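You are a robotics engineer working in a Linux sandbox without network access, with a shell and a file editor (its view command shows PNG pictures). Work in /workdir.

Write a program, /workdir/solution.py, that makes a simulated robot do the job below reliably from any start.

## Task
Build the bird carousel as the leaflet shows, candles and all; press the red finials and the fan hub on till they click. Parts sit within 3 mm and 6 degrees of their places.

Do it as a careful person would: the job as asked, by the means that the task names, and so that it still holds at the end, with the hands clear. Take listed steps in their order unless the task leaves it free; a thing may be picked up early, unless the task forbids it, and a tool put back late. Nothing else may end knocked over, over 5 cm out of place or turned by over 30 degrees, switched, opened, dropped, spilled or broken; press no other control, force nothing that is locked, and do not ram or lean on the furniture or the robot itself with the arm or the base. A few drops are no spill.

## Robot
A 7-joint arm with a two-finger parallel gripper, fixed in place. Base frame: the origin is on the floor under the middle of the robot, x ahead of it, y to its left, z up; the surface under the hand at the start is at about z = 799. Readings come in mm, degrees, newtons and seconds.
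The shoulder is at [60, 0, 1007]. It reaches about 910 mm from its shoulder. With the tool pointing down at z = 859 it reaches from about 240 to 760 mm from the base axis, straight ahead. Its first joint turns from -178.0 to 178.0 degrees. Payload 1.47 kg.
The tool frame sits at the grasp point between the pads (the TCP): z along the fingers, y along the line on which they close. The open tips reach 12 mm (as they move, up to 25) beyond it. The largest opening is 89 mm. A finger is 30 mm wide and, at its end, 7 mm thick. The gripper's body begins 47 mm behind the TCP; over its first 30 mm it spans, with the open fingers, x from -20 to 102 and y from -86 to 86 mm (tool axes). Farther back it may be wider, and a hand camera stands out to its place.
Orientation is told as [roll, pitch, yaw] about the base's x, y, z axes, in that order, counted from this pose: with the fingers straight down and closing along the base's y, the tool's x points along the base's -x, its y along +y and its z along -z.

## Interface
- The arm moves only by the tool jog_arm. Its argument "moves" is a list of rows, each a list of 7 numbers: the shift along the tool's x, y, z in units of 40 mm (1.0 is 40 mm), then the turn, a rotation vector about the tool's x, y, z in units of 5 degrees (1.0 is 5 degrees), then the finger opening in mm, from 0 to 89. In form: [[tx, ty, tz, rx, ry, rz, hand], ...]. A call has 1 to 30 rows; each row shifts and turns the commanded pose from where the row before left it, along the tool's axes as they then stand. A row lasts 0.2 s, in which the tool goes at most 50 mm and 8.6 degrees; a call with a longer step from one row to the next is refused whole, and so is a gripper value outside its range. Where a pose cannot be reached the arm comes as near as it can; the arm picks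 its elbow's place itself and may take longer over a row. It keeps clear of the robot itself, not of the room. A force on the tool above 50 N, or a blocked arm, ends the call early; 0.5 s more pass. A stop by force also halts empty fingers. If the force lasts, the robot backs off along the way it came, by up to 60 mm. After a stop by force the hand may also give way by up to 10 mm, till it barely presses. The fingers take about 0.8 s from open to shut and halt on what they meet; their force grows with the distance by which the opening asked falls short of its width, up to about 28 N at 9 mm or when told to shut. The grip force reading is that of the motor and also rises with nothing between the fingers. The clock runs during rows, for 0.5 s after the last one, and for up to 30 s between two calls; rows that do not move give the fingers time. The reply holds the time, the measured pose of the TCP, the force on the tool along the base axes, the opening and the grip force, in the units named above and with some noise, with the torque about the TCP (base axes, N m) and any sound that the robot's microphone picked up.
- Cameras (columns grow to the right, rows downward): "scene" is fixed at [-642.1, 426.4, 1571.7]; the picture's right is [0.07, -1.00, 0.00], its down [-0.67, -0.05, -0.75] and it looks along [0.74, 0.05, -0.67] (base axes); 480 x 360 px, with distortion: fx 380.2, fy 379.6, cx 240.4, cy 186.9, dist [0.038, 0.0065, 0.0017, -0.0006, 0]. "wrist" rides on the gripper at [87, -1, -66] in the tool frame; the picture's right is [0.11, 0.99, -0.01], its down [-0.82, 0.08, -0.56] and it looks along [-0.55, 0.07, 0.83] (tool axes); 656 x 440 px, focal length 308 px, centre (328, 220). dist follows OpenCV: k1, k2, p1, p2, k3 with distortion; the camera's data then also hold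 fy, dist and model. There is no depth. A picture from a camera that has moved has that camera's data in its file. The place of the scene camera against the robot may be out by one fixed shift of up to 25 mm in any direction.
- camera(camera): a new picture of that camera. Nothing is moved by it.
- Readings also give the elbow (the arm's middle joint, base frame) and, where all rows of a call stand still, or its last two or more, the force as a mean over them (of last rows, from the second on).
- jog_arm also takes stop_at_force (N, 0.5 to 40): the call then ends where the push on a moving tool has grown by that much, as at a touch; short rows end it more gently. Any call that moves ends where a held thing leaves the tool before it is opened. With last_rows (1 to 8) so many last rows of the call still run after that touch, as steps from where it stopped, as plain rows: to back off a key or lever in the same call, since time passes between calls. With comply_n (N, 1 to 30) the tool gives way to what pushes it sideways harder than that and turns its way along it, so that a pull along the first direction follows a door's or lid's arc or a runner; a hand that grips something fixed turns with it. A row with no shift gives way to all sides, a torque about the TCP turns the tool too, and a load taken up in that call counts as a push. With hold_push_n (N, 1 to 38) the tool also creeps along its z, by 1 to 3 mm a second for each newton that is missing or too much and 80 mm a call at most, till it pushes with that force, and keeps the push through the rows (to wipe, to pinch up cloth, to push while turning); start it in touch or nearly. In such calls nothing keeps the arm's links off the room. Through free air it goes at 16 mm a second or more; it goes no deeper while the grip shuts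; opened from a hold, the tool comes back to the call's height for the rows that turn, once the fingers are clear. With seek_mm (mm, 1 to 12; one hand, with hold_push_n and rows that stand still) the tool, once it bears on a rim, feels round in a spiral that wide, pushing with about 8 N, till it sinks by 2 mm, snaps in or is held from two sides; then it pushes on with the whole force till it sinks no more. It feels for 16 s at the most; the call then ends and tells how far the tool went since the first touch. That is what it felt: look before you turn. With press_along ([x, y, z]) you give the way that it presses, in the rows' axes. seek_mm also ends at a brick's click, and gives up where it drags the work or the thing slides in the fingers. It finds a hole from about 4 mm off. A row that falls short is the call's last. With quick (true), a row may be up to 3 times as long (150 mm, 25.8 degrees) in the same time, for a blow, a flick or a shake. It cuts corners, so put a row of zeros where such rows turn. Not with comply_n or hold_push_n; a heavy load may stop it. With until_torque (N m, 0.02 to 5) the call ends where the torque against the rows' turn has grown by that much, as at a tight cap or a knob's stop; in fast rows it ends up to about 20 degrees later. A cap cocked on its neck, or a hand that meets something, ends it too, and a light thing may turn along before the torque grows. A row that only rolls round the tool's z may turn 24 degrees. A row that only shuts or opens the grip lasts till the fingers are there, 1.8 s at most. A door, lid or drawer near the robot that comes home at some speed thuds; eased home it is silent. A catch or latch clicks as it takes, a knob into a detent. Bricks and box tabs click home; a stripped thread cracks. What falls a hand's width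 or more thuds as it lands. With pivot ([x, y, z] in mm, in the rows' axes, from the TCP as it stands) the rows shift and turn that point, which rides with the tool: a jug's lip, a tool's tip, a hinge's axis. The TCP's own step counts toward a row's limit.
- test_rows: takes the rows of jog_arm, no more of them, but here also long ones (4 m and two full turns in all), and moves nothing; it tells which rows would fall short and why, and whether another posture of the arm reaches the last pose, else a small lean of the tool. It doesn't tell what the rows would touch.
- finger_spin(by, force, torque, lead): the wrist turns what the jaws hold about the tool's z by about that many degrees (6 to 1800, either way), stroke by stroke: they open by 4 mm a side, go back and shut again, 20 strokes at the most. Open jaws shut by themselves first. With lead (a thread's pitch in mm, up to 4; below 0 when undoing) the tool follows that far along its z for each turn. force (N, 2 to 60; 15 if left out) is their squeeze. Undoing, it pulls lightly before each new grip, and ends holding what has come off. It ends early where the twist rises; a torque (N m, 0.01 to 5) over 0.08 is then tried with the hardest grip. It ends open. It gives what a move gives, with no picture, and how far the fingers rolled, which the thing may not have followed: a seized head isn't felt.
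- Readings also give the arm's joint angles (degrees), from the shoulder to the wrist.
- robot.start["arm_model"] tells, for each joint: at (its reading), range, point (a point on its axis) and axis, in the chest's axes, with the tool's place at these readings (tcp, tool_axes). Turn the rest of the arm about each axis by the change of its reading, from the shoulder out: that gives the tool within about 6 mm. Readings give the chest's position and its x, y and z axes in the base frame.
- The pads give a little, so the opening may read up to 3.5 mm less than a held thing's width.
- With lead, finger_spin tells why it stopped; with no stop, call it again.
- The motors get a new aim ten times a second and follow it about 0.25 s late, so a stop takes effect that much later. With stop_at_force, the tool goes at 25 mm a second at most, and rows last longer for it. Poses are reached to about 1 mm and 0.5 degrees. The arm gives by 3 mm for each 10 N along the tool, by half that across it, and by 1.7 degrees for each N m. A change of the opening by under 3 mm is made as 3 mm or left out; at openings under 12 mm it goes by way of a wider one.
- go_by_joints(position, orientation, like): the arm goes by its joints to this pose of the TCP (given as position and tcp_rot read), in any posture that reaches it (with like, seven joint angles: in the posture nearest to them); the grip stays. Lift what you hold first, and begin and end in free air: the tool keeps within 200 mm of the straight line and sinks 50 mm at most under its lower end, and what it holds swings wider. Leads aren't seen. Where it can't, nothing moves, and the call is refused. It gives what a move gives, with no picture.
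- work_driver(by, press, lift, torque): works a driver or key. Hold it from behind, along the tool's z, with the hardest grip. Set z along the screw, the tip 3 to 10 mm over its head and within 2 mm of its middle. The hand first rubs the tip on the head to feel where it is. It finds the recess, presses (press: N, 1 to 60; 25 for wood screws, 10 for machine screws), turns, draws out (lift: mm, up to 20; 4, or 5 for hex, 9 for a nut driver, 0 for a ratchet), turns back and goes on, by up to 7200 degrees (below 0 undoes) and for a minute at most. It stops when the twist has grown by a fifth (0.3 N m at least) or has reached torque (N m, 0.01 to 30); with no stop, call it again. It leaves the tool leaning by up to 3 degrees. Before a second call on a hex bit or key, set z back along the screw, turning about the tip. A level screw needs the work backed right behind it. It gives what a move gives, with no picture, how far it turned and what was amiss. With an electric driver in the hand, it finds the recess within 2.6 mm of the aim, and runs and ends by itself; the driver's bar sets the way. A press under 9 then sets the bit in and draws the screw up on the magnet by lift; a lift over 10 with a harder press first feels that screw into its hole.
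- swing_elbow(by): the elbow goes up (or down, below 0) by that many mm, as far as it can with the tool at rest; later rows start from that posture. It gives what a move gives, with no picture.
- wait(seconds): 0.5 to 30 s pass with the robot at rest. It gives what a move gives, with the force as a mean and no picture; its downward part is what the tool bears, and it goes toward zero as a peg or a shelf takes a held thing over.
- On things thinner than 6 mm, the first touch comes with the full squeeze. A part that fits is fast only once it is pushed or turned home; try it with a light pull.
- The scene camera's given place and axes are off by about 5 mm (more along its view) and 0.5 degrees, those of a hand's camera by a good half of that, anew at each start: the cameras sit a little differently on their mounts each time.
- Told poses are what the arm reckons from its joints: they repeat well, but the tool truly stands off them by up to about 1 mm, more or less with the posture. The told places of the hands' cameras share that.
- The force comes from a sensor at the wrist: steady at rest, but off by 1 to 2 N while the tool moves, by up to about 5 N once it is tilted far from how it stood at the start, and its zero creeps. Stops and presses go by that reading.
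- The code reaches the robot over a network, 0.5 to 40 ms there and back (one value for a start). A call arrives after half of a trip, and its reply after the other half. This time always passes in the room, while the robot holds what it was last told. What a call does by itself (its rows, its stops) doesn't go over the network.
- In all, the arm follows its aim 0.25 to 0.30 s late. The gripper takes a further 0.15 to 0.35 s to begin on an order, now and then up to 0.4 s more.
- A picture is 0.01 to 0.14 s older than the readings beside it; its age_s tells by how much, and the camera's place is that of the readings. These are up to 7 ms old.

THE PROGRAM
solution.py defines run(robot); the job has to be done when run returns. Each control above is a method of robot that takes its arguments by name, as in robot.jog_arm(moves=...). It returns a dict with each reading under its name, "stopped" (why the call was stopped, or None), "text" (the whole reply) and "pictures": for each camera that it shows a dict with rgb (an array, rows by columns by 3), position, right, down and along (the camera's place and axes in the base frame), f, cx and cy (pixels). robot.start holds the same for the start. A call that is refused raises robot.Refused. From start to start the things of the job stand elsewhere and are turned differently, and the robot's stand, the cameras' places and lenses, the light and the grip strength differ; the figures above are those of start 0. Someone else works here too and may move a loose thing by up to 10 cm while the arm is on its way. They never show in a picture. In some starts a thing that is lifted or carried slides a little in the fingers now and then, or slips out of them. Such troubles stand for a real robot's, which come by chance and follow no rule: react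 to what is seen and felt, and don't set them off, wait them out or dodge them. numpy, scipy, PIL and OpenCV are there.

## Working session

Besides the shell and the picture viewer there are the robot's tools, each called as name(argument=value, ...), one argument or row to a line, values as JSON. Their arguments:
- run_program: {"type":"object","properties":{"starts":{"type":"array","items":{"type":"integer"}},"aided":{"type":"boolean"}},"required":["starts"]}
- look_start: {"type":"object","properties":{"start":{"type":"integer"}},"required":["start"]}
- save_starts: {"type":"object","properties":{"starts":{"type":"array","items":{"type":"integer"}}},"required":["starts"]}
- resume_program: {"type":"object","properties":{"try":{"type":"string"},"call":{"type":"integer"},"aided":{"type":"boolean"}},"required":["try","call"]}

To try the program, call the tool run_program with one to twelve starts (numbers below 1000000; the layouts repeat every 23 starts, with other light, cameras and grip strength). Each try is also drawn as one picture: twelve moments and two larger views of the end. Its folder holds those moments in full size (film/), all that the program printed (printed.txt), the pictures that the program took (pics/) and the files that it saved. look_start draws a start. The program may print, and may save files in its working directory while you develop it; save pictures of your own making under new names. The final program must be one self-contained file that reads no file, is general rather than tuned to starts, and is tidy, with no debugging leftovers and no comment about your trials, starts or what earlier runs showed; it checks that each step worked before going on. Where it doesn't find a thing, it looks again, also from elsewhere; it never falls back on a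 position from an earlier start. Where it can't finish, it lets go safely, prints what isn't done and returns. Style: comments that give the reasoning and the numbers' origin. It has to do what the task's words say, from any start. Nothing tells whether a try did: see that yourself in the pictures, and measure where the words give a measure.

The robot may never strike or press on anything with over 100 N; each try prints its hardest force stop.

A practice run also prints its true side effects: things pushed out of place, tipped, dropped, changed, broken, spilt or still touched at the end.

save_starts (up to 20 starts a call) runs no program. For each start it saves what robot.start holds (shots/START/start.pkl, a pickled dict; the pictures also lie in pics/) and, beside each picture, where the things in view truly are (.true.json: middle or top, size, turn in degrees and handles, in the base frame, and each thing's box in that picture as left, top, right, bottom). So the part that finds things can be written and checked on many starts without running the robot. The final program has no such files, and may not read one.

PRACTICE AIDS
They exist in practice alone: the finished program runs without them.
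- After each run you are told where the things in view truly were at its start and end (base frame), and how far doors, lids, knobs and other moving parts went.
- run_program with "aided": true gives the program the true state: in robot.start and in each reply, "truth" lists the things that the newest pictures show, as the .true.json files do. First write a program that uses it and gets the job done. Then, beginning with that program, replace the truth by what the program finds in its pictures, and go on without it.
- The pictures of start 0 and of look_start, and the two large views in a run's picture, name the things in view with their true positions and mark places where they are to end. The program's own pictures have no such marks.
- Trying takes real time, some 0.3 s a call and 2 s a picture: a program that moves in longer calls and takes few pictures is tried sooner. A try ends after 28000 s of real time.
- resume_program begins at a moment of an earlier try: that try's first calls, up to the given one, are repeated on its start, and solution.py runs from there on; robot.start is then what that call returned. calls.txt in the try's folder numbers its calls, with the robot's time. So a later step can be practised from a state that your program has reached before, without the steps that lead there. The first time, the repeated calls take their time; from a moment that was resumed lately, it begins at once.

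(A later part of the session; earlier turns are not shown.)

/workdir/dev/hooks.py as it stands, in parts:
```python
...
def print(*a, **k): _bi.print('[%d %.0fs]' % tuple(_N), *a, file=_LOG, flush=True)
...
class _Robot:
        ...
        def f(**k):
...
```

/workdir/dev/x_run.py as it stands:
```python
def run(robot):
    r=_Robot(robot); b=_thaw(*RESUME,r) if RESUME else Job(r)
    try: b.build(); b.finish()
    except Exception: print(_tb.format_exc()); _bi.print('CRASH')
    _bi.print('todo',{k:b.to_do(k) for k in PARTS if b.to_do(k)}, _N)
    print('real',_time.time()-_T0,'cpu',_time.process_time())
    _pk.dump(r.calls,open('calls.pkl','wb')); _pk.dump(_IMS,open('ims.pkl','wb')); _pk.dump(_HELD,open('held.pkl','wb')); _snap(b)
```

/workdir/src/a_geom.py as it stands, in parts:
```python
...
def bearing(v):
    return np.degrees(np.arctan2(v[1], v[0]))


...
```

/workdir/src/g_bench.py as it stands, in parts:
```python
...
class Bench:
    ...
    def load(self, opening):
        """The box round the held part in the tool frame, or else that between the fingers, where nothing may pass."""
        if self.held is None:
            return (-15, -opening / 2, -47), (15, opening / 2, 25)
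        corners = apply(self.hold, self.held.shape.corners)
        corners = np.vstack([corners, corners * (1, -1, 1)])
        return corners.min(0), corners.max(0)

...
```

```bash
cd /workdir; cat > dev/t_light.py <<'E'
exec(open('/workdir/dev/common.py').read())
R=[]
for s in sorted(map(int,os.listdir('shots'))):
    d=pickle.load(open('shots/%d/start.pkl'%s,'rb')); rgb=d['pictures']['wrist']['rgb'].astype(np.float32)/255
    lab=cv2.cvtColor(rgb,cv2.COLOR_RGB2Lab); L=lab[...,0]; lo,hi=np.percentile(L,[60,90]); m=(L>lo)&(L<hi); c=np.median(lab[m],0)
    noise=np.median(np.abs(L-cv2.GaussianBlur(L,(0,0),1))[m]); g=np.hypot(cv2.Sobel(L,-1,1,0),cv2.Sobel(L,-1,0,1)); B=cv2.GaussianBlur(L,(0,0),2); g2=np.hypot(cv2.Sobel(B,-1,1,0),cv2.Sobel(B,-1,0,1))
    R.append((s,c[0],bearing(c[1:]),np.hypot(*c[1:])/(c[0]+16)*100,noise*100,np.percentile(g,99.5)/np.percentile(g2,99.5)*100,d['position'][2]))
R=np.array(R)
for k,n in enumerate('L hue sat noise sharp z'.split(),1):
    o=R[np.argsort(R[:,k])]; f=lambda A:' '.join('%d:%d'%(r[0],r[k]) for r in A)
    print(n,f(o[:5]),'... %d ...'%np.median(o[:,k]),f(o[-6:]))
E
python dev/t_light.py; grep -n "class Chart" -A48 src/c_vision.py
```

```text
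L 203:55 276:56 221:57 9:59 13:59 ... 68 ... 225:78 243:79 255:79 58:81 277:81 85:97
hue 228:43 200:46 1:46 16:46 260:47 ... 69 ... 249:95 9:95 231:96 211:99 238:100 85:103
sat 271:24 266:24 85:26 2:27 258:27 ... 43 ... 218:54 210:54 274:60 277:61 19:63 236:69
noise 200:22 242:22 268:23 85:23 270:25 ... 37 ... 213:54 212:55 58:56 257:57 263:59 1:61
sharp 232:193 268:195 227:197 235:202 250:203 ... 260 ... 6:339 212:349 19:350 13:358 257:361 216:386
z 265:1036 19:1037 241:1038 224:1040 268:1041 ... 1110 ... 221:1147 231:1147 223:1148 2:1148 216:1151 211:1157
134:class Chart(View):
135-    """Pictures laid together on a level plane, as if seen from far above."""
136-
137-    CELL = 2.0
138-
139-    def __init__(self, views, middle, radius):
140-        far = 1e5
141-        self.pose = frame(-Z, X, middle + far * Z)
142-        self.eye, self.back, self.focal = self.pose[:3, 3], inv(self.pose), far / self.CELL
143-        half = int(radius / self.CELL)
144-        self.centre, self.size = np.full(2, half), np.full(2, 2 * half + 1)
145-        self.plane = np.array([X * self.CELL, -Y * self.CELL, middle + half * self.CELL * (Y - X)])
146-        self.views = views
147-        total, weights = 0, 1e-12
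148-        for view in views:
149-            # The most nearly upright view of each spot is least wrong for things off the plane.
150-            du, dv = np.float32((np.arange(self.size[0]) - self.project(view.eye)[:, None]) * self.CELL / 100)
151-            weight = self.lay(view, view.clear) * cv2.pow(1 + du ** 2 + dv[:, None] ** 2, -4)
152-            total, weights = total + self.lay(view, view.lab) * weight[..., None], weights + weight
153-        self.lab, self.clear = total / weights[..., None], np.uint8(weights > 1e-11)
154-
155-    def places(self, u, v):
156-        return np.stack([u, v, np.ones_like(u)], -1) @ self.plane
157-
158-    def lay(self, view, image):
159-        """An image of the view's, as it falls on the chart's plane."""
160-        rays = self.plane @ view.back[:3, :3].T + np.outer(Z, view.back[:3, 3])
161-        lens = np.array([view.focal * X, view.focal * Y, [*view.centre, 1]])
162-        return cv2.warpPerspective(image, (rays @ lens).T, tuple(self.size.tolist()),
163-                                   flags=cv2.INTER_LINEAR | cv2.WARP_INVERSE_MAP)
164-
165-    def agreement(self, bounds, width):
166-        """0 to 1: how far the views agree that a patch of this width has a colour within the bounds."""
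167-        votes = sum(self.lay(view, np.float32(coloured(view.lab, bounds) * view.clear)) for view in self.views)
168-        share = votes / (sum(self.lay(view, view.clear) for view in self.views) + np.float32(0.3))
169-        return np.minimum(1.7 * cv2.blur(share, (1 + 2 * int(width / 2 / self.CELL),) * 2), 1)
170-
171-    def scan(self, body):
172-        """Share of the contour on edges, with the body's middle moved to each pixel in turn."""
173-        pixels, directions = self.stencil(body)
174-        n = self.size[0]
175-        total = np.zeros((n, n), np.uint16)
176-        for (u, v), k in zip(np.round(pixels - self.project(body.middle)).astype(int), directions):
177-            total[max(-v, 0):n - v, max(-u, 0):n - u] += self.ridges[k, max(v, 0):n + v, max(u, 0):n + u]
178-        return total / np.float32(255 * len(pixels))
179-
180-
181-def sweep(body, views, offsets):
182-    """Share of the body's contour that lies on edges, for each of many small shifts of the body."""
```

```bash
cd /workdir && wc -l src/*.py && cat src/d_find.py
```

```text
   236 src/a_geom.py
   154 src/b_kit.py
   265 src/c_vision.py
   263 src/d_find.py
   180 src/e_arm.py
   219 src/f_plan.py
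   441 src/g_bench.py
   490 src/h_job.py
  2248 total


# ---------------------------------------------------------------------------------------------
# Finding things
# ---------------------------------------------------------------------------------------------

RECOGNISED = 0.42       # real parts match on 45 to 90 % of their contour, look-alikes on under 40 %
# Wide bounds on lightness, hue and saturation (Lab). Colours shift with the light and the camera,
# and the table may share them, so they only rule places out; the edges decide.
PALE = ((45, 48, 0.08), (101, 115, 0.54))
DARK = ((8, 5, 0.2), (58, 90, 1.1))
RED = ((15, 0, 0.58), (68, 52, 2))
BLUE = ((20, -120, 0.2), (80, -55, 1))
COLOURS = {'base': DARK, 'turntable': PALE, 'bird': BLUE, 'candle': RED, 'pillar': DARK, 'bridge': PALE,
           'finial': RED, 'hub': DARK, 'vane': PALE}


def coloured(lab, bounds):
    light, a, b = np.moveaxis(lab, -1, 0)
    tone = np.stack([light, bearing((a, b)), np.hypot(a, b) / (light + 16)], -1)
    return np.all((tone > bounds[0]) & (tone < bounds[1]), -1)


def peaks(score, spacing, count):
    """(u, v) of the highest spots of a map, the highest first."""
    score = np.float32(score)
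    for _ in range(count):
        _, best, _, (u, v) = cv2.minMaxLoc(score)
        if best > 0.2:
            yield u, v
            cv2.circle(score, (u, v), spacing, 0, -1)


def nearest_views(views, point, count):
    showing = [view for view in views if view.inside(view.project(point))]
    return sorted(showing, key=lambda view: norm(view.eye - point) + 200 * (not view.shows(point)))[:count]


def find_base(views, middle, radius):
    """A first guess at the base's pose and the kit's scale."""
    chart = Chart(views, middle + PLATE_TOP * Z, radius)
    dark = cv2.blur(np.float32(coloured(chart.lab, DARK)), (55, 55))
    discs = {scale: chart.scan(Body('base', Shape(SOLIDS['base'][:1], scale), shift(middle))) * dark
             for scale in np.arange(0.88, 1.14, 0.03)}
    guesses = []
    for u, v in peaks(np.max(list(discs.values()), 0), 30, 3):
        scale = max(discs, key=lambda k: discs[k][v, u])
        shape, place = Shape(SOLIDS['base'], scale), chart.places(u, v) - PLATE_TOP * Z
        near, offsets = nearest_views(views, place, 4), lattice(4, 2, range(-21, 22, 3))
        for yaw in range(0, 180, 4):
            scores = sweep(Body('base', shape, shift(place) @ turn(Z, yaw)), near, offsets)
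            guesses.append((scores.max(), shift(place + offsets[scores.argmax()]) @ turn(Z, yaw), scale))
    return max(guesses, key=lambda guess: guess[0])[1:]


# How each kind comes to rest: (turn from upright, height of its lowest point over the table, the
# turn about the vertical after which it looks the same again, or 0 if it is round).
UPRIGHT, LYING = np.eye(4), turn(Y, 90)
USUAL_RESTS = {
    'base': [(UPRIGHT, 0, 180)], 'turntable': [(UPRIGHT, 2, 0), (turn(Y, 22), 0, 360)],
    'pillar': [(UPRIGHT, 5, 0)], 'candle': [(UPRIGHT, 4, 0)], 'bird': [(UPRIGHT, 0, 360)],
    'bridge': [(UPRIGHT, 0, 180)], 'hub': [(UPRIGHT, 0, 60)],
    'finial': [(LYING, 0, 360), (turn(Y, 123), 0, 360), (UPRIGHT, 0, 0)],
    'vane': [(UPRIGHT, BOARD_TOP - VANE_PEG, 360)] + [
        (turn(Y, pitch) @ turn(X, roll), 0, 360) for roll, pitch in ((-35, 12), (-80, -8), (90, -10), (131, 0), (168, 0))]}
FALLEN_RESTS = {
    'turntable': [(turn(Y, 107), 0, 360)], 'pillar': [(LYING, 0, 360)], 'candle': [(LYING, 0, 360)],
    'bird': [(turn(Y, pitch) @ turn(X, roll), 0, 360) for pitch in (-12, 19) for roll in (-90, 90)],
    'bridge': [(turn(X, 90), 0, 180)], 'hub': [(turn(X, 180), 0, 0), (LYING, 0, 360)], 'vane': [(turn(Y, -90), 0, 360)]}


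def all_rests(kind):
    """The usual rests, and the ways a dropped part may lie on the table, a board or the base."""
    fallen = [rest for rest in USUAL_RESTS[kind] + FALLEN_RESTS.get(kind, []) if rest[1] == 0]
    return USUAL_RESTS[kind] + FALLEN_RESTS.get(kind, []) + [(tilt, PLATE_TOP, period) for tilt, _, period in fallen]


def set_down(shape, T, place):
    """The pose T, moved so that the shape's middle is over `place` and its lowest point level with it."""
    T = pose(T[:3, :3], -T[:3, :3] @ shape.middle)
    return shift(place - Z * apply(T, shape.corners)[:, 2].min()) @ T


def colour_share(body, views, others):
    """How much of the body's visible surface has a colour that its kind may have."""
    points, normals = body.shape.skin(np.sqrt(body.shape.areas.sum() / 150))
    points, normals = apply(body.pose, points), normals @ body.pose[:3, :3].T
    fitting = [np.zeros(2)]
    for view in views:
        seen = points[(angle(view.eye - points, normals) < 60) & view.shows(points)]
        for other in others:
            seen = seen[~other.hides(view.eye, seen)]
        fitting.append(coloured(view.lab[view.cells(view.project(seen))], COLOURS[body.kind]))
    return np.concatenate(fitting).mean()


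def peg_side(vane, views, others):
    """But for its peg a vane looks the same turned over. Returns its pose with the peg where one shows."""
    stem, peg, blade = SOLIDS['vane']
    scale = vane.shape.scale
    others, peg = others + [Body('vane', Shape([stem, blade], scale), vane.pose)], Shape([peg], scale)
    over = vane.pose @ about(STEM * scale, turn(X, 180))
    here, there = (fit(Body('vane', peg, T), views, others, (0.7, 0.7, 0.7, 2, 2, 2), reaches=(3, 2, 1))[1]
                   for T in (vane.pose, over))
    return over if there > max(here, RECOGNISED) else vane.pose


def long_peg_end(pillar, views):
    """A pillar's ends differ only by 8 mm of peg. Returns its pose with the longer peg where that shows."""
    over = pillar.pose @ about((PILLAR_FOOT + PILLAR_SHOULDER) / 2 * pillar.shape.scale * Z, turn(X, 180))
    # An end that seems hidden in something may be propped up on it, so the fit may tilt, and leaves nothing out.
    fits = [fit(pillar.moved(T), views, [], (3, 3, 5, 6, 6, 3)) for T in (pillar.pose, over)]
    return max(fits, key=lambda result: result[1])[0]


def overlap(a, b):
    """Whether two bodies claim the same room."""
    if norm(a.middle - b.middle) > a.shape.radius + b.shape.radius:
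        return False
    return np.mean(cKDTree(b.points).query(a.points, distance_upper_bound=5)[0] < 5) > 0.4


class Atlas:
    """Charts of a round patch of the table at any height, made as they are needed."""

    def __init__(self, views, middle, radius, edge=None):
        self.views, self.middle, self.radius, self.edge, self.charts = views, middle, radius, edge, {}

    def covers(self, places):
        """Which places lie in the patch, and not beyond the table's edge if that is known."""
        return (norm(places - self.middle) < self.radius) & (self.edge is None or apply(inv(self.edge), places)[..., 0] > -10)

    def at(self, z):
        level = 6 * round((z - self.middle[2]) / 6)
        if level not in self.charts:
            self.charts[level] = Chart(self.views, self.middle + level * Z, self.radius + 130)
        return self.charts[level]


def search(kind, shape, rests, count, atlas, others, lean=1):
    """The `count` likeliest (score, body) of a kind that rest on the atlas's patch, apart from `others`.

    Every rest and turn is tried at every spot of a chart; the best spots are then tried in the
    pictures themselves, and the best of those are fitted, free to `lean` by so many degrees and mm.
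    """
    lean = 10 if kind == 'vane' else lean       # a vane may lean on its board
    middle, flat = atlas.middle, atlas.at(atlas.middle[2])
    patch = atlas.covers(flat.places(*np.indices(flat.size)[::-1]))
    guesses, maps = [], []
    for tilt, lift, period in rests:
        body = Body(kind, shape, set_down(shape, tilt, middle + lift * Z))
        chart = atlas.at(np.median(apply(body.pose, flat.contour(body, creases=False)[0])[:, 2]))
        width = min(shape.high[:2] - shape.low[:2]) / 3
        colour = chart.agreement(COLOURS[kind], width) * patch
        if shape.high[2] * tilt[2, 2] > 8 * width:      # a rod on end shows little from above
            colour *= atlas.at(body.middle[2]).agreement(COLOURS[kind], width)
        for yaw in np.linspace(0, period, 1 + int(np.radians(period) * max(shape.radius, 25) / 7), endpoint=False):
            guesses.append(body.moved(about(middle, turn(Z, yaw)) @ body.pose))
            maps.append(np.uint8(chart.scan(guesses[-1]) * colour * 255))
    maps, spots, offsets = np.array(maps), [], lattice(5, 1.6)
    for u, v in peaks(maps.max(0) / 255, 4 + int(min(shape.radius, 30) / 5), 12 + 3 * count):
        place = flat.places(u, v)
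        views, trials = nearest_views(atlas.views, place, 4), []
        for k in np.argsort(255 - maps[:, v, u])[:3 * len(rests)]:
            body = guesses[k].moved(shift(place - middle) @ guesses[k].pose)
            scores = sweep(body, views, offsets)
            trials.append((scores.max(), body.moved(shift(offsets[scores.argmax()]) @ body.pose)))
            if trials[0][0] < 0.35:
                break
        spots.append((sorted(trials, key=lambda trial: -trial[0])[:len(rests)], views))
    fitted, found = [], []
    for trials, views in sorted(spots, key=lambda spot: -spot[0][0][0])[:2 * count + 3]:
        for _, body in trials:
            T, match = fit(body, views, others, (5, 5, lean, lean, lean, 15), reaches=(4, 3, 2, 1.5, 1))
            fitted.append((match * np.sqrt(colour_share(body.moved(T), views, others)), body.moved(T)))
    for score, body in sorted(fitted, key=lambda pair: -pair[0]):
        if not any(overlap(body, other) for other in others + [other for _, other in found]):
            found.append((score, body))
    return found[:count]


def search_askew(kind, shape, atlas, others):
    """Like search, for one part that has fallen so that it leans on something. It is slow, as it tries every tilt."""
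    step = {'turntable': 10, 'pillar': 10}.get(kind, 22)
    tilts = [turn(Y, tilt) @ turn(Z, yaw) for tilt in range(step // 2, 180, step)
             for yaw in np.arange(0, {'bird': 360, 'vane': 360, 'bridge': 180}.get(kind, 1), step / heading(tilt)[1])]
    # It may bear on the table, a board or the base, the cups, the turntable's disc or, if a vane, the fan.
    lifts = [0, PLATE_TOP, SOCKET_TOP, PLATE_TOP + (COLLAR_TOP + HUB_TOP if kind == 'vane' else DISC_TOP)]
    found = []
    for lift, k in itertools.product(lifts, range(0, len(tilts), 12)):
        rests = [(tilt, lift * shape.scale, 360) for tilt in tilts[k:k + 12]]
        found += search(kind, shape, rests, 1, atlas, others, lean=10)
    return sorted(found, key=lambda pair: -pair[0])[:1]


def find_table_edge(views, inland, outside):
    """A frame on the table's edge between two places, with its x pointing onto the table."""
    best = (0, None)
    distances, along = np.arange(90, norm(inland - outside), 2.0), np.arange(-450, 451, 20)
    for yaw in bearing(inland - outside) + np.arange(-30, 30.1, 0.5):
        T = shift(inland) @ turn(Z, yaw)
        lines = apply(T, along[:, None] * Y - distances[:, None, None] * X)
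        hits, count = 0, 20
        for view in views:
            cells = view.cells(view.project(lines))
            direction = round(bearing(view.back[:3, :3] @ T[:3, 0]) / 22.5) % 8
            hits += np.sum(view.ridges[direction][cells] * view.clear[cells], 1)
            count += view.clear[cells].sum(1)
        if max(hits / count) > best[0]:
            best = max(hits / count), T @ shift(-distances[np.argmax(hits / count)] * X)
    return best[1]


def bare_table(view, colour):
    """Which pixels show bare table: wide, smooth regions of the table's colour, in light or in shade."""
    lab = cv2.GaussianBlur(view.lab, (0, 0), 1.2)
    shade = (lab[..., 0] + 16) / (colour[0] + 16)
    tint = (lab[..., 1] + 1j * lab[..., 2]) / (colour[1] + 1j * colour[2]) / shade
    leeway = np.where(view.light[..., 0] > 0.93, 1.7, 1)       # overexposed red bends the colour
    unlike = np.maximum(abs(np.angle(tint, deg=True)) / 12, abs(abs(tint) - 1) / 0.35) / leeway
    alike = (unlike < np.where(shade > 1.03, 1.8, 1)) & (shade > 0.5)
    # The grain shows more strongly in bright light and through a sharp lens, and so do real edges.
    slope = np.hypot(*(norm(cv2.Sobel(lab, -1, k, 1 - k, scale=1 / 8)) for k in (1, 0)))
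    grain = np.median(np.append(slope[alike], 0.7))
    smooth = cv2.erode(np.uint8(alike & (slope < 2.8 * grain)), np.ones((3, 3)))
    # Narrow necks are cut first, or the table would leak onto the top of a block of the same colour.
    core = cv2.erode(smooth, np.ones((9, 9)))
    _, regions, stats, _ = cv2.connectedComponentsWithStats(core, connectivity=4)
    return cv2.dilate(core * (stats[regions, cv2.CC_STAT_AREA] > 1600), np.ones((19, 19))) * smooth * view.clear > 0


def find_clutter(views, edge, known):
    """Points round whatever else stands on the table: the room that no sight of bare table passes through."""
    cell, top = 5, 280          # the leaflet's stand, the tallest thing about, is 250 mm high
    ground = apply(edge, np.arange(15, 750, cell)[:, None, None] * X + np.arange(-750, 750, cell)[:, None] * Y)
    colour = np.median(np.vstack([view.lab[view.cells(view.project(ground))][view.shows(ground)] for view in views]), 0)
    votes = []
    for view in views:
        telling = view.clear.copy()
        for body in known:
            view.paint(telling, apply(body.pose, body.shape.corners), 0)
        view.paint(telling, apply(edge, [(8, -2000, 0), (8, 2000, 0), (-2000, 0, 0)]), 0)
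        # A sight of table outweighs three of something unknown; known things and the floor count a
        # little against clutter, and the shadows beside them not at all.
        votes.append(np.where(bare_table(view, colour), -3.2, cv2.erode(telling, np.ones((17, 17))))
                     - 0.6 * (view.clear > telling))
    solid = np.zeros((*ground.shape[:2], top // cell), bool)
    standing = np.ones(ground.shape[:2], bool)
    for k in range(1, top // cell):
        total = sum(vote[view.cells(view.project(ground[standing] + k * cell * Z))] for view, vote in zip(views, votes))
        standing[standing] = total >= (0 if k > 1 else 0.5)
        solid[..., k] = ndimage.binary_opening(standing, np.ones((2, 2)))
    # Grain and stains give low specks; real things reach 20 mm somewhere.
    solid = ndimage.binary_propagation(solid & (np.arange(top // cell) * cell >= 20), mask=solid)
    # At the back, which the views do not pass over, a big thing's wooden parts may pass for table.
    # It counts as solid to the top, within its outline and 10 mm round it for what overhangs.
    at_back = np.uint8(solid[..., 1] & (apply(inv(edge), ground)[..., 0] > 450))
    for outline in cv2.findContours(at_back, cv2.RETR_EXTERNAL, cv2.CHAIN_APPROX_SIMPLE)[0]:
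        if cv2.minEnclosingCircle(outline)[1] * cell > 70:
            hull = cv2.fillConvexPoly(0 * at_back, cv2.convexHull(outline), 1)
            solid[ndimage.distance_transform_edt(1 - hull) * cell <= 10] = True
    i, j, k = np.nonzero(solid & ~ndimage.binary_erosion(solid))
    return ground[i, j] + np.outer(k * cell, Z)
```

```bash
cd /workdir && cat src/b_kit.py && cat dev/build.sh dev/mk.sh && ls dev runs* 2>/dev/null | head -80
```

```text
# ---------------------------------------------------------------------------------------------
# The kit. Sizes are those of a mid-sized kit, from outlines fitted to close-up pictures; a kit
# differs from them by one common factor, which is measured on the base. Each part's z points up
# in the finished carousel. Pegs have about 0.4 mm of play a side in their holes.
# ---------------------------------------------------------------------------------------------

PLATE_TOP, SOCKET_TOP = 18.0, 31.0              # above the base's underside
CUPS = [66 * heading(a) for a in (50, 130, 230, 310)]
SOCKETS = [64 * X, -64 * X]                     # the bridge's end holes are as far apart
DISC_TOP, PIN_TOP, COLLAR_TOP, SPINDLE_TOP = 24.0, 33.3, 139.0, 151.3   # above the turntable's foot
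PINS = [29 * Y, -29 * Y]
PILLAR_FOOT, PILLAR_SHOULDER, PILLAR_TOP = 12.0, 107.0, 127.0
BRIDGE_TOP, HUB_TOP, FINIAL_TOP, VANE_PEG = 11.0, 18.0, 25.0, 13.3
HUB_HOLE = 16.0                                 # radius at which the six square holes lie
STEM = np.array([15.5, 0, 6.15])                # the middle of a vane's stem
BLADE = shift(6.2 * Z) @ turn(X, 30)            # a vane's blade is pitched
BLADE_EDGES = apply(BLADE, [(67.5, -20, 0), (67.5, 20, 0)])
BREAST = np.array([1.0, 0, 22])                 # where a bird is widest
TAIL = np.array([-20.0, 0, 27])
RACK_TOP, BOARD_TOP = 17.0, 19.0                # the boards that hold the candles and the vanes
HOLES = {'rack': np.array([(x, y, 0) for x in (-93.5, -45.5, 2.5) for y in (-24, 24)]),
         'board': np.array([(x, y, 0) for x in (-72, 0, 72) for y in (-20, 20)])}


def ring(radius, at):
    """The rim of a hole in a flat face, as a disc without thickness."""
    return lathe([(radius, -0.01), (radius, 0.01)], at, 14)


def base_solids():
    def tube(outer, inner, at):
        return [lathe([(outer, PLATE_TOP), (outer, SOCKET_TOP)], at, 14), ring(inner, at + SOCKET_TOP * Z)]

    solids = [lathe([(83.7, 0), (85.7, 2.5), (85.7, 12.8), (81.7, PLATE_TOP)], sides=56)]
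    solids += tube(7.5, 3.2, 0 * X)
    for at in SOCKETS:
        solids += tube(8.5, 4.2, at)
    for at in CUPS:
        solids += tube(8.8, 6.7, at) + [ring(13.4, at + (PLATE_TOP + 0.7) * Z)]
    return solids


def turntable_solids():
    shaft = [(7.8, DISC_TOP), (5.3, 31.6), (5.3, 58.5), (7.4, 66.8), (7.4, 81), (4, 88.3), (2.95, 88.3),
             (2.95, 136.2), (3.7, 136.2), (3.7, COLLAR_TOP), (2.95, COLLAR_TOP), (2.95, 150), (1.8, SPINDLE_TOP)]
    pins = [lathe([(1.75, DISC_TOP), (1.75, 32.3), (0.9, PIN_TOP)], at, 8) for at in PINS]
    return [lathe([(2.8, 0), (2.8, 15.8)], sides=10), lathe([(41.8, 15.8), (41.8, DISC_TOP)], sides=40),
            lathe(shaft, sides=12)] + pins


def bird_solids():
    # Elliptic sections from tail to beak: x, bottom, top, half width.
    sections = [(-20.9, 25.9, 28.2, 2.9), (-16, 21.9, 28.2, 4.2), (-10, 17.8, 28.2, 5.9), (-4, 14.9, 29.7, 7.8),
                (2, 14.1, 31.5, 8.4), (7, 16.1, 34.2, 7.2), (11, 20, 38.8, 5.8), (15, 31.3, 38.8, 3.6),
                (18, 33.7, 37.6, 2.5), (22.1, 34.5, 35.6, 0.6)]
    circle = [heading(a) for a in range(0, 360, 30)]
    body = [[(x, w * c, (low + high + (high - low) * s) / 2) for c, s, _ in circle] for x, low, high, w in sections]
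    return [loft(body), lathe([(7.9, 0), (7.9, 13.9)], sides=16)]


def candle_solids():
    return [lathe([(5.4, 0), (6.4, 1), (6.4, 51.5), (2.4, 57.5)], sides=16)]


def pillar_solids():
    return [lathe([(2.8, 0), (3.8, 1), (3.8, PILLAR_FOOT), (7.9, PILLAR_FOOT), (7.9, 22.4), (6.7, 27), (7.9, 31.8),
                   (7.9, 87.5), (6.7, 92), (7.9, 96.8), (7.9, PILLAR_SHOULDER), (3.8, PILLAR_SHOULDER),
                   (3.8, 126), (2.8, PILLAR_TOP)], sides=14)]


def bridge_solids():
    holes = [ring(4.5, at + z * Z) for at in (*SOCKETS, 0 * X) for z in (0, BRIDGE_TOP)]
    return [block((-79, -11, 0), (79, 11, BRIDGE_TOP))] + holes


def finial_solids():
    return [lathe([(9.4, 0), (9.35, 6), (9, 15.5), (6, 20), (0.4, FINIAL_TOP)]), ring(4.2, 0 * Z)]


def hub_solids():
    low, high = (HUB_HOLE - 3.2, -3.2, HUB_TOP - 0.01), (HUB_HOLE + 3.2, 3.2, HUB_TOP + 0.01)
    holes = [block(low, high, turn(Z, 60 * k)) for k in range(6)]
    return [lathe([(24, 0), (24, HUB_TOP)], sides=32), ring(3.3, 0 * Z)] + holes


def vane_solids():
    """The origin is where the peg leaves the stem; the blade lies along x."""
    half = [(32.3, 7.1), (60, 18.1), (67.5, 20), (70.3, 19.2), (72, 16.9), (74.1, 13), (76.8, 7), (78, 2)]
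    blade = prism([(x, -y) for x, y in half] + half[::-1], -1, 1, BLADE)
    return [block((-4.1, -4.85, 0), (35.8, 4.85, 12.3)), block((-2.8, -2.8, -VANE_PEG), (2.8, 2.8, 0)), blade]


def stem_width(roll):
    """The width of a vane's stem between pads that are rolled against its sides."""
    return 9.7 * np.abs(np.cos(np.radians(roll))) + 12.3 * np.abs(np.sin(np.radians(roll)))


SOLIDS = {'base': base_solids(), 'turntable': turntable_solids(), 'bird': bird_solids(),
          'candle': candle_solids(), 'pillar': pillar_solids(), 'bridge': bridge_solids(),
          'finial': finial_solids(), 'hub': hub_solids(), 'vane': vane_solids(),
          'rack': [block((-112.5, -42, 0), (112.5, 42, RACK_TOP))],
          'board': [block((-100, -56, 0), (100, 56, BOARD_TOP))]}


class Body:
    """A rigid thing of known shape, and where it is believed to be."""

    def __init__(self, kind, shape, T):
        self.kind, self.shape, self.pose = kind, shape, T
        self.parent = self.seat = None      # what it has been built onto, and its proper pose on that
        self.fast = False                   # whether it has been heard to click home

    @property
    def middle(self):
        return apply(self.pose, self.shape.middle)

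    @property
    def points(self):
        return apply(self.pose, self.shape.points)

    def moved(self, T):
        return Body(self.kind, self.shape, T)

    def hides(self, eye, points):
        back = inv(self.pose)
        return self.shape.hides(apply(back, eye), apply(back, points))


# ---------------------------------------------------------------------------------------------
# The hand, in the tool frame. Sizes are from the robot's description and its own pictures.
# ---------------------------------------------------------------------------------------------

WIDE_OPEN = 89


def tip_reach(opening):
    """How far the fingertips stand beyond the TCP; they swing on an arc (felt against a table)."""
    return float(np.interp(opening, (0, 8, 15, 30, 50, 70, 89), (24.3, 25, 25.2, 24.8, 22.8, 18.7, 12.4)))


def finger_boxes(opening):
    """(low, high) corners of one finger's plate, the rib on its back, its knuckle and its links."""
    g, tip = opening / 2, tip_reach(opening)
    return [((-15, g, tip - 41), (15, g + 7.2, tip)), ((-8, g + 7, tip - 41), (8, g + 12, tip - 12)),
            ((-15, g + 1, tip - 60), (15, g + 24, tip - 38)), ((-19, 0, -80), (19, g + 42, tip - 56))]


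def hand_boxes(opening, load=None):
    """Low and high corners of a finger, the camera, the gripper's housing, the wrist and a carried load."""
    rest = [((0, -24, -100), (108, 24, -47)), ((-20, -50, -80), (20, 50, -47)),
            ((-42, -58, -150), (60, 58, -75)), ((-48, -48, -290), (48, 48, -150))]
    return np.array(finger_boxes(opening) + rest + ([load] if load else []), np.float32).swapaxes(0, 1)
#!/bin/bash
# usage: build.sh [extra dev files...]   (none = final: lines tagged #DBG are left out)
cd /workdir
if [ $# = 0 ]; then cat src/*.py | grep -v '#DBG' > solution.py; else cat src/*.py "$@" > solution.py; fi
python3 -m py_compile solution.py; wc -l solution.py
#!/bin/bash
# mk.sh [try call]  -> dev build, optionally resuming from a snapshot
cd /workdir; if [ -n "$1" ]; then echo "RESUME=('/workdir/runs/$1',$2)"; else echo RESUME=None; fi > tmp/res.py
dev/build.sh dev/hooks.py tmp/res.py dev/x_run.py
dev:
asides.py
build.sh
calls.py
common.py
crops.py
ed.py
ev.sh
held.py
hooks.py
ims.py
kin0.py
lg.sh
lib0.py
m_base.py
m_parts.py
m_parts2.py
measure.py
mk.sh
mk1.sh
mkd.sh
mkjobs.py
mont.py
pic.sh
slips.py
t_b58.py
t_clutter.py
t_drops.py
t_edge.py
t_ends.py
t_ends2.py
t_fallen.py
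t_fin.py
t_fin2.py
t_fin3.py
t_find.py
t_high.py
t_hit.py
t_ims.py
t_inland.py
t_late.py
t_lean.py
t_light.py
t_near.py
t_one.py
t_ph.py
t_ph2.py
t_plan.py
t_plan0.py
t_push.py
t_pv.py
t_short.py
t_tone.py
t_walls.py
t_way.py
t_why.py
t_x.py
thaw.py
tr.py
tr2.py
x_diag.py
x_drop.py
x_high.py
x_lib.py
x_one.py
x_run.py
x_survey.py

runs:
003_start9
004_start0
005_start0
006_start0
006_start1
006_start2
006_start3
007_start0
007_start2
008_start0
009_start10
```

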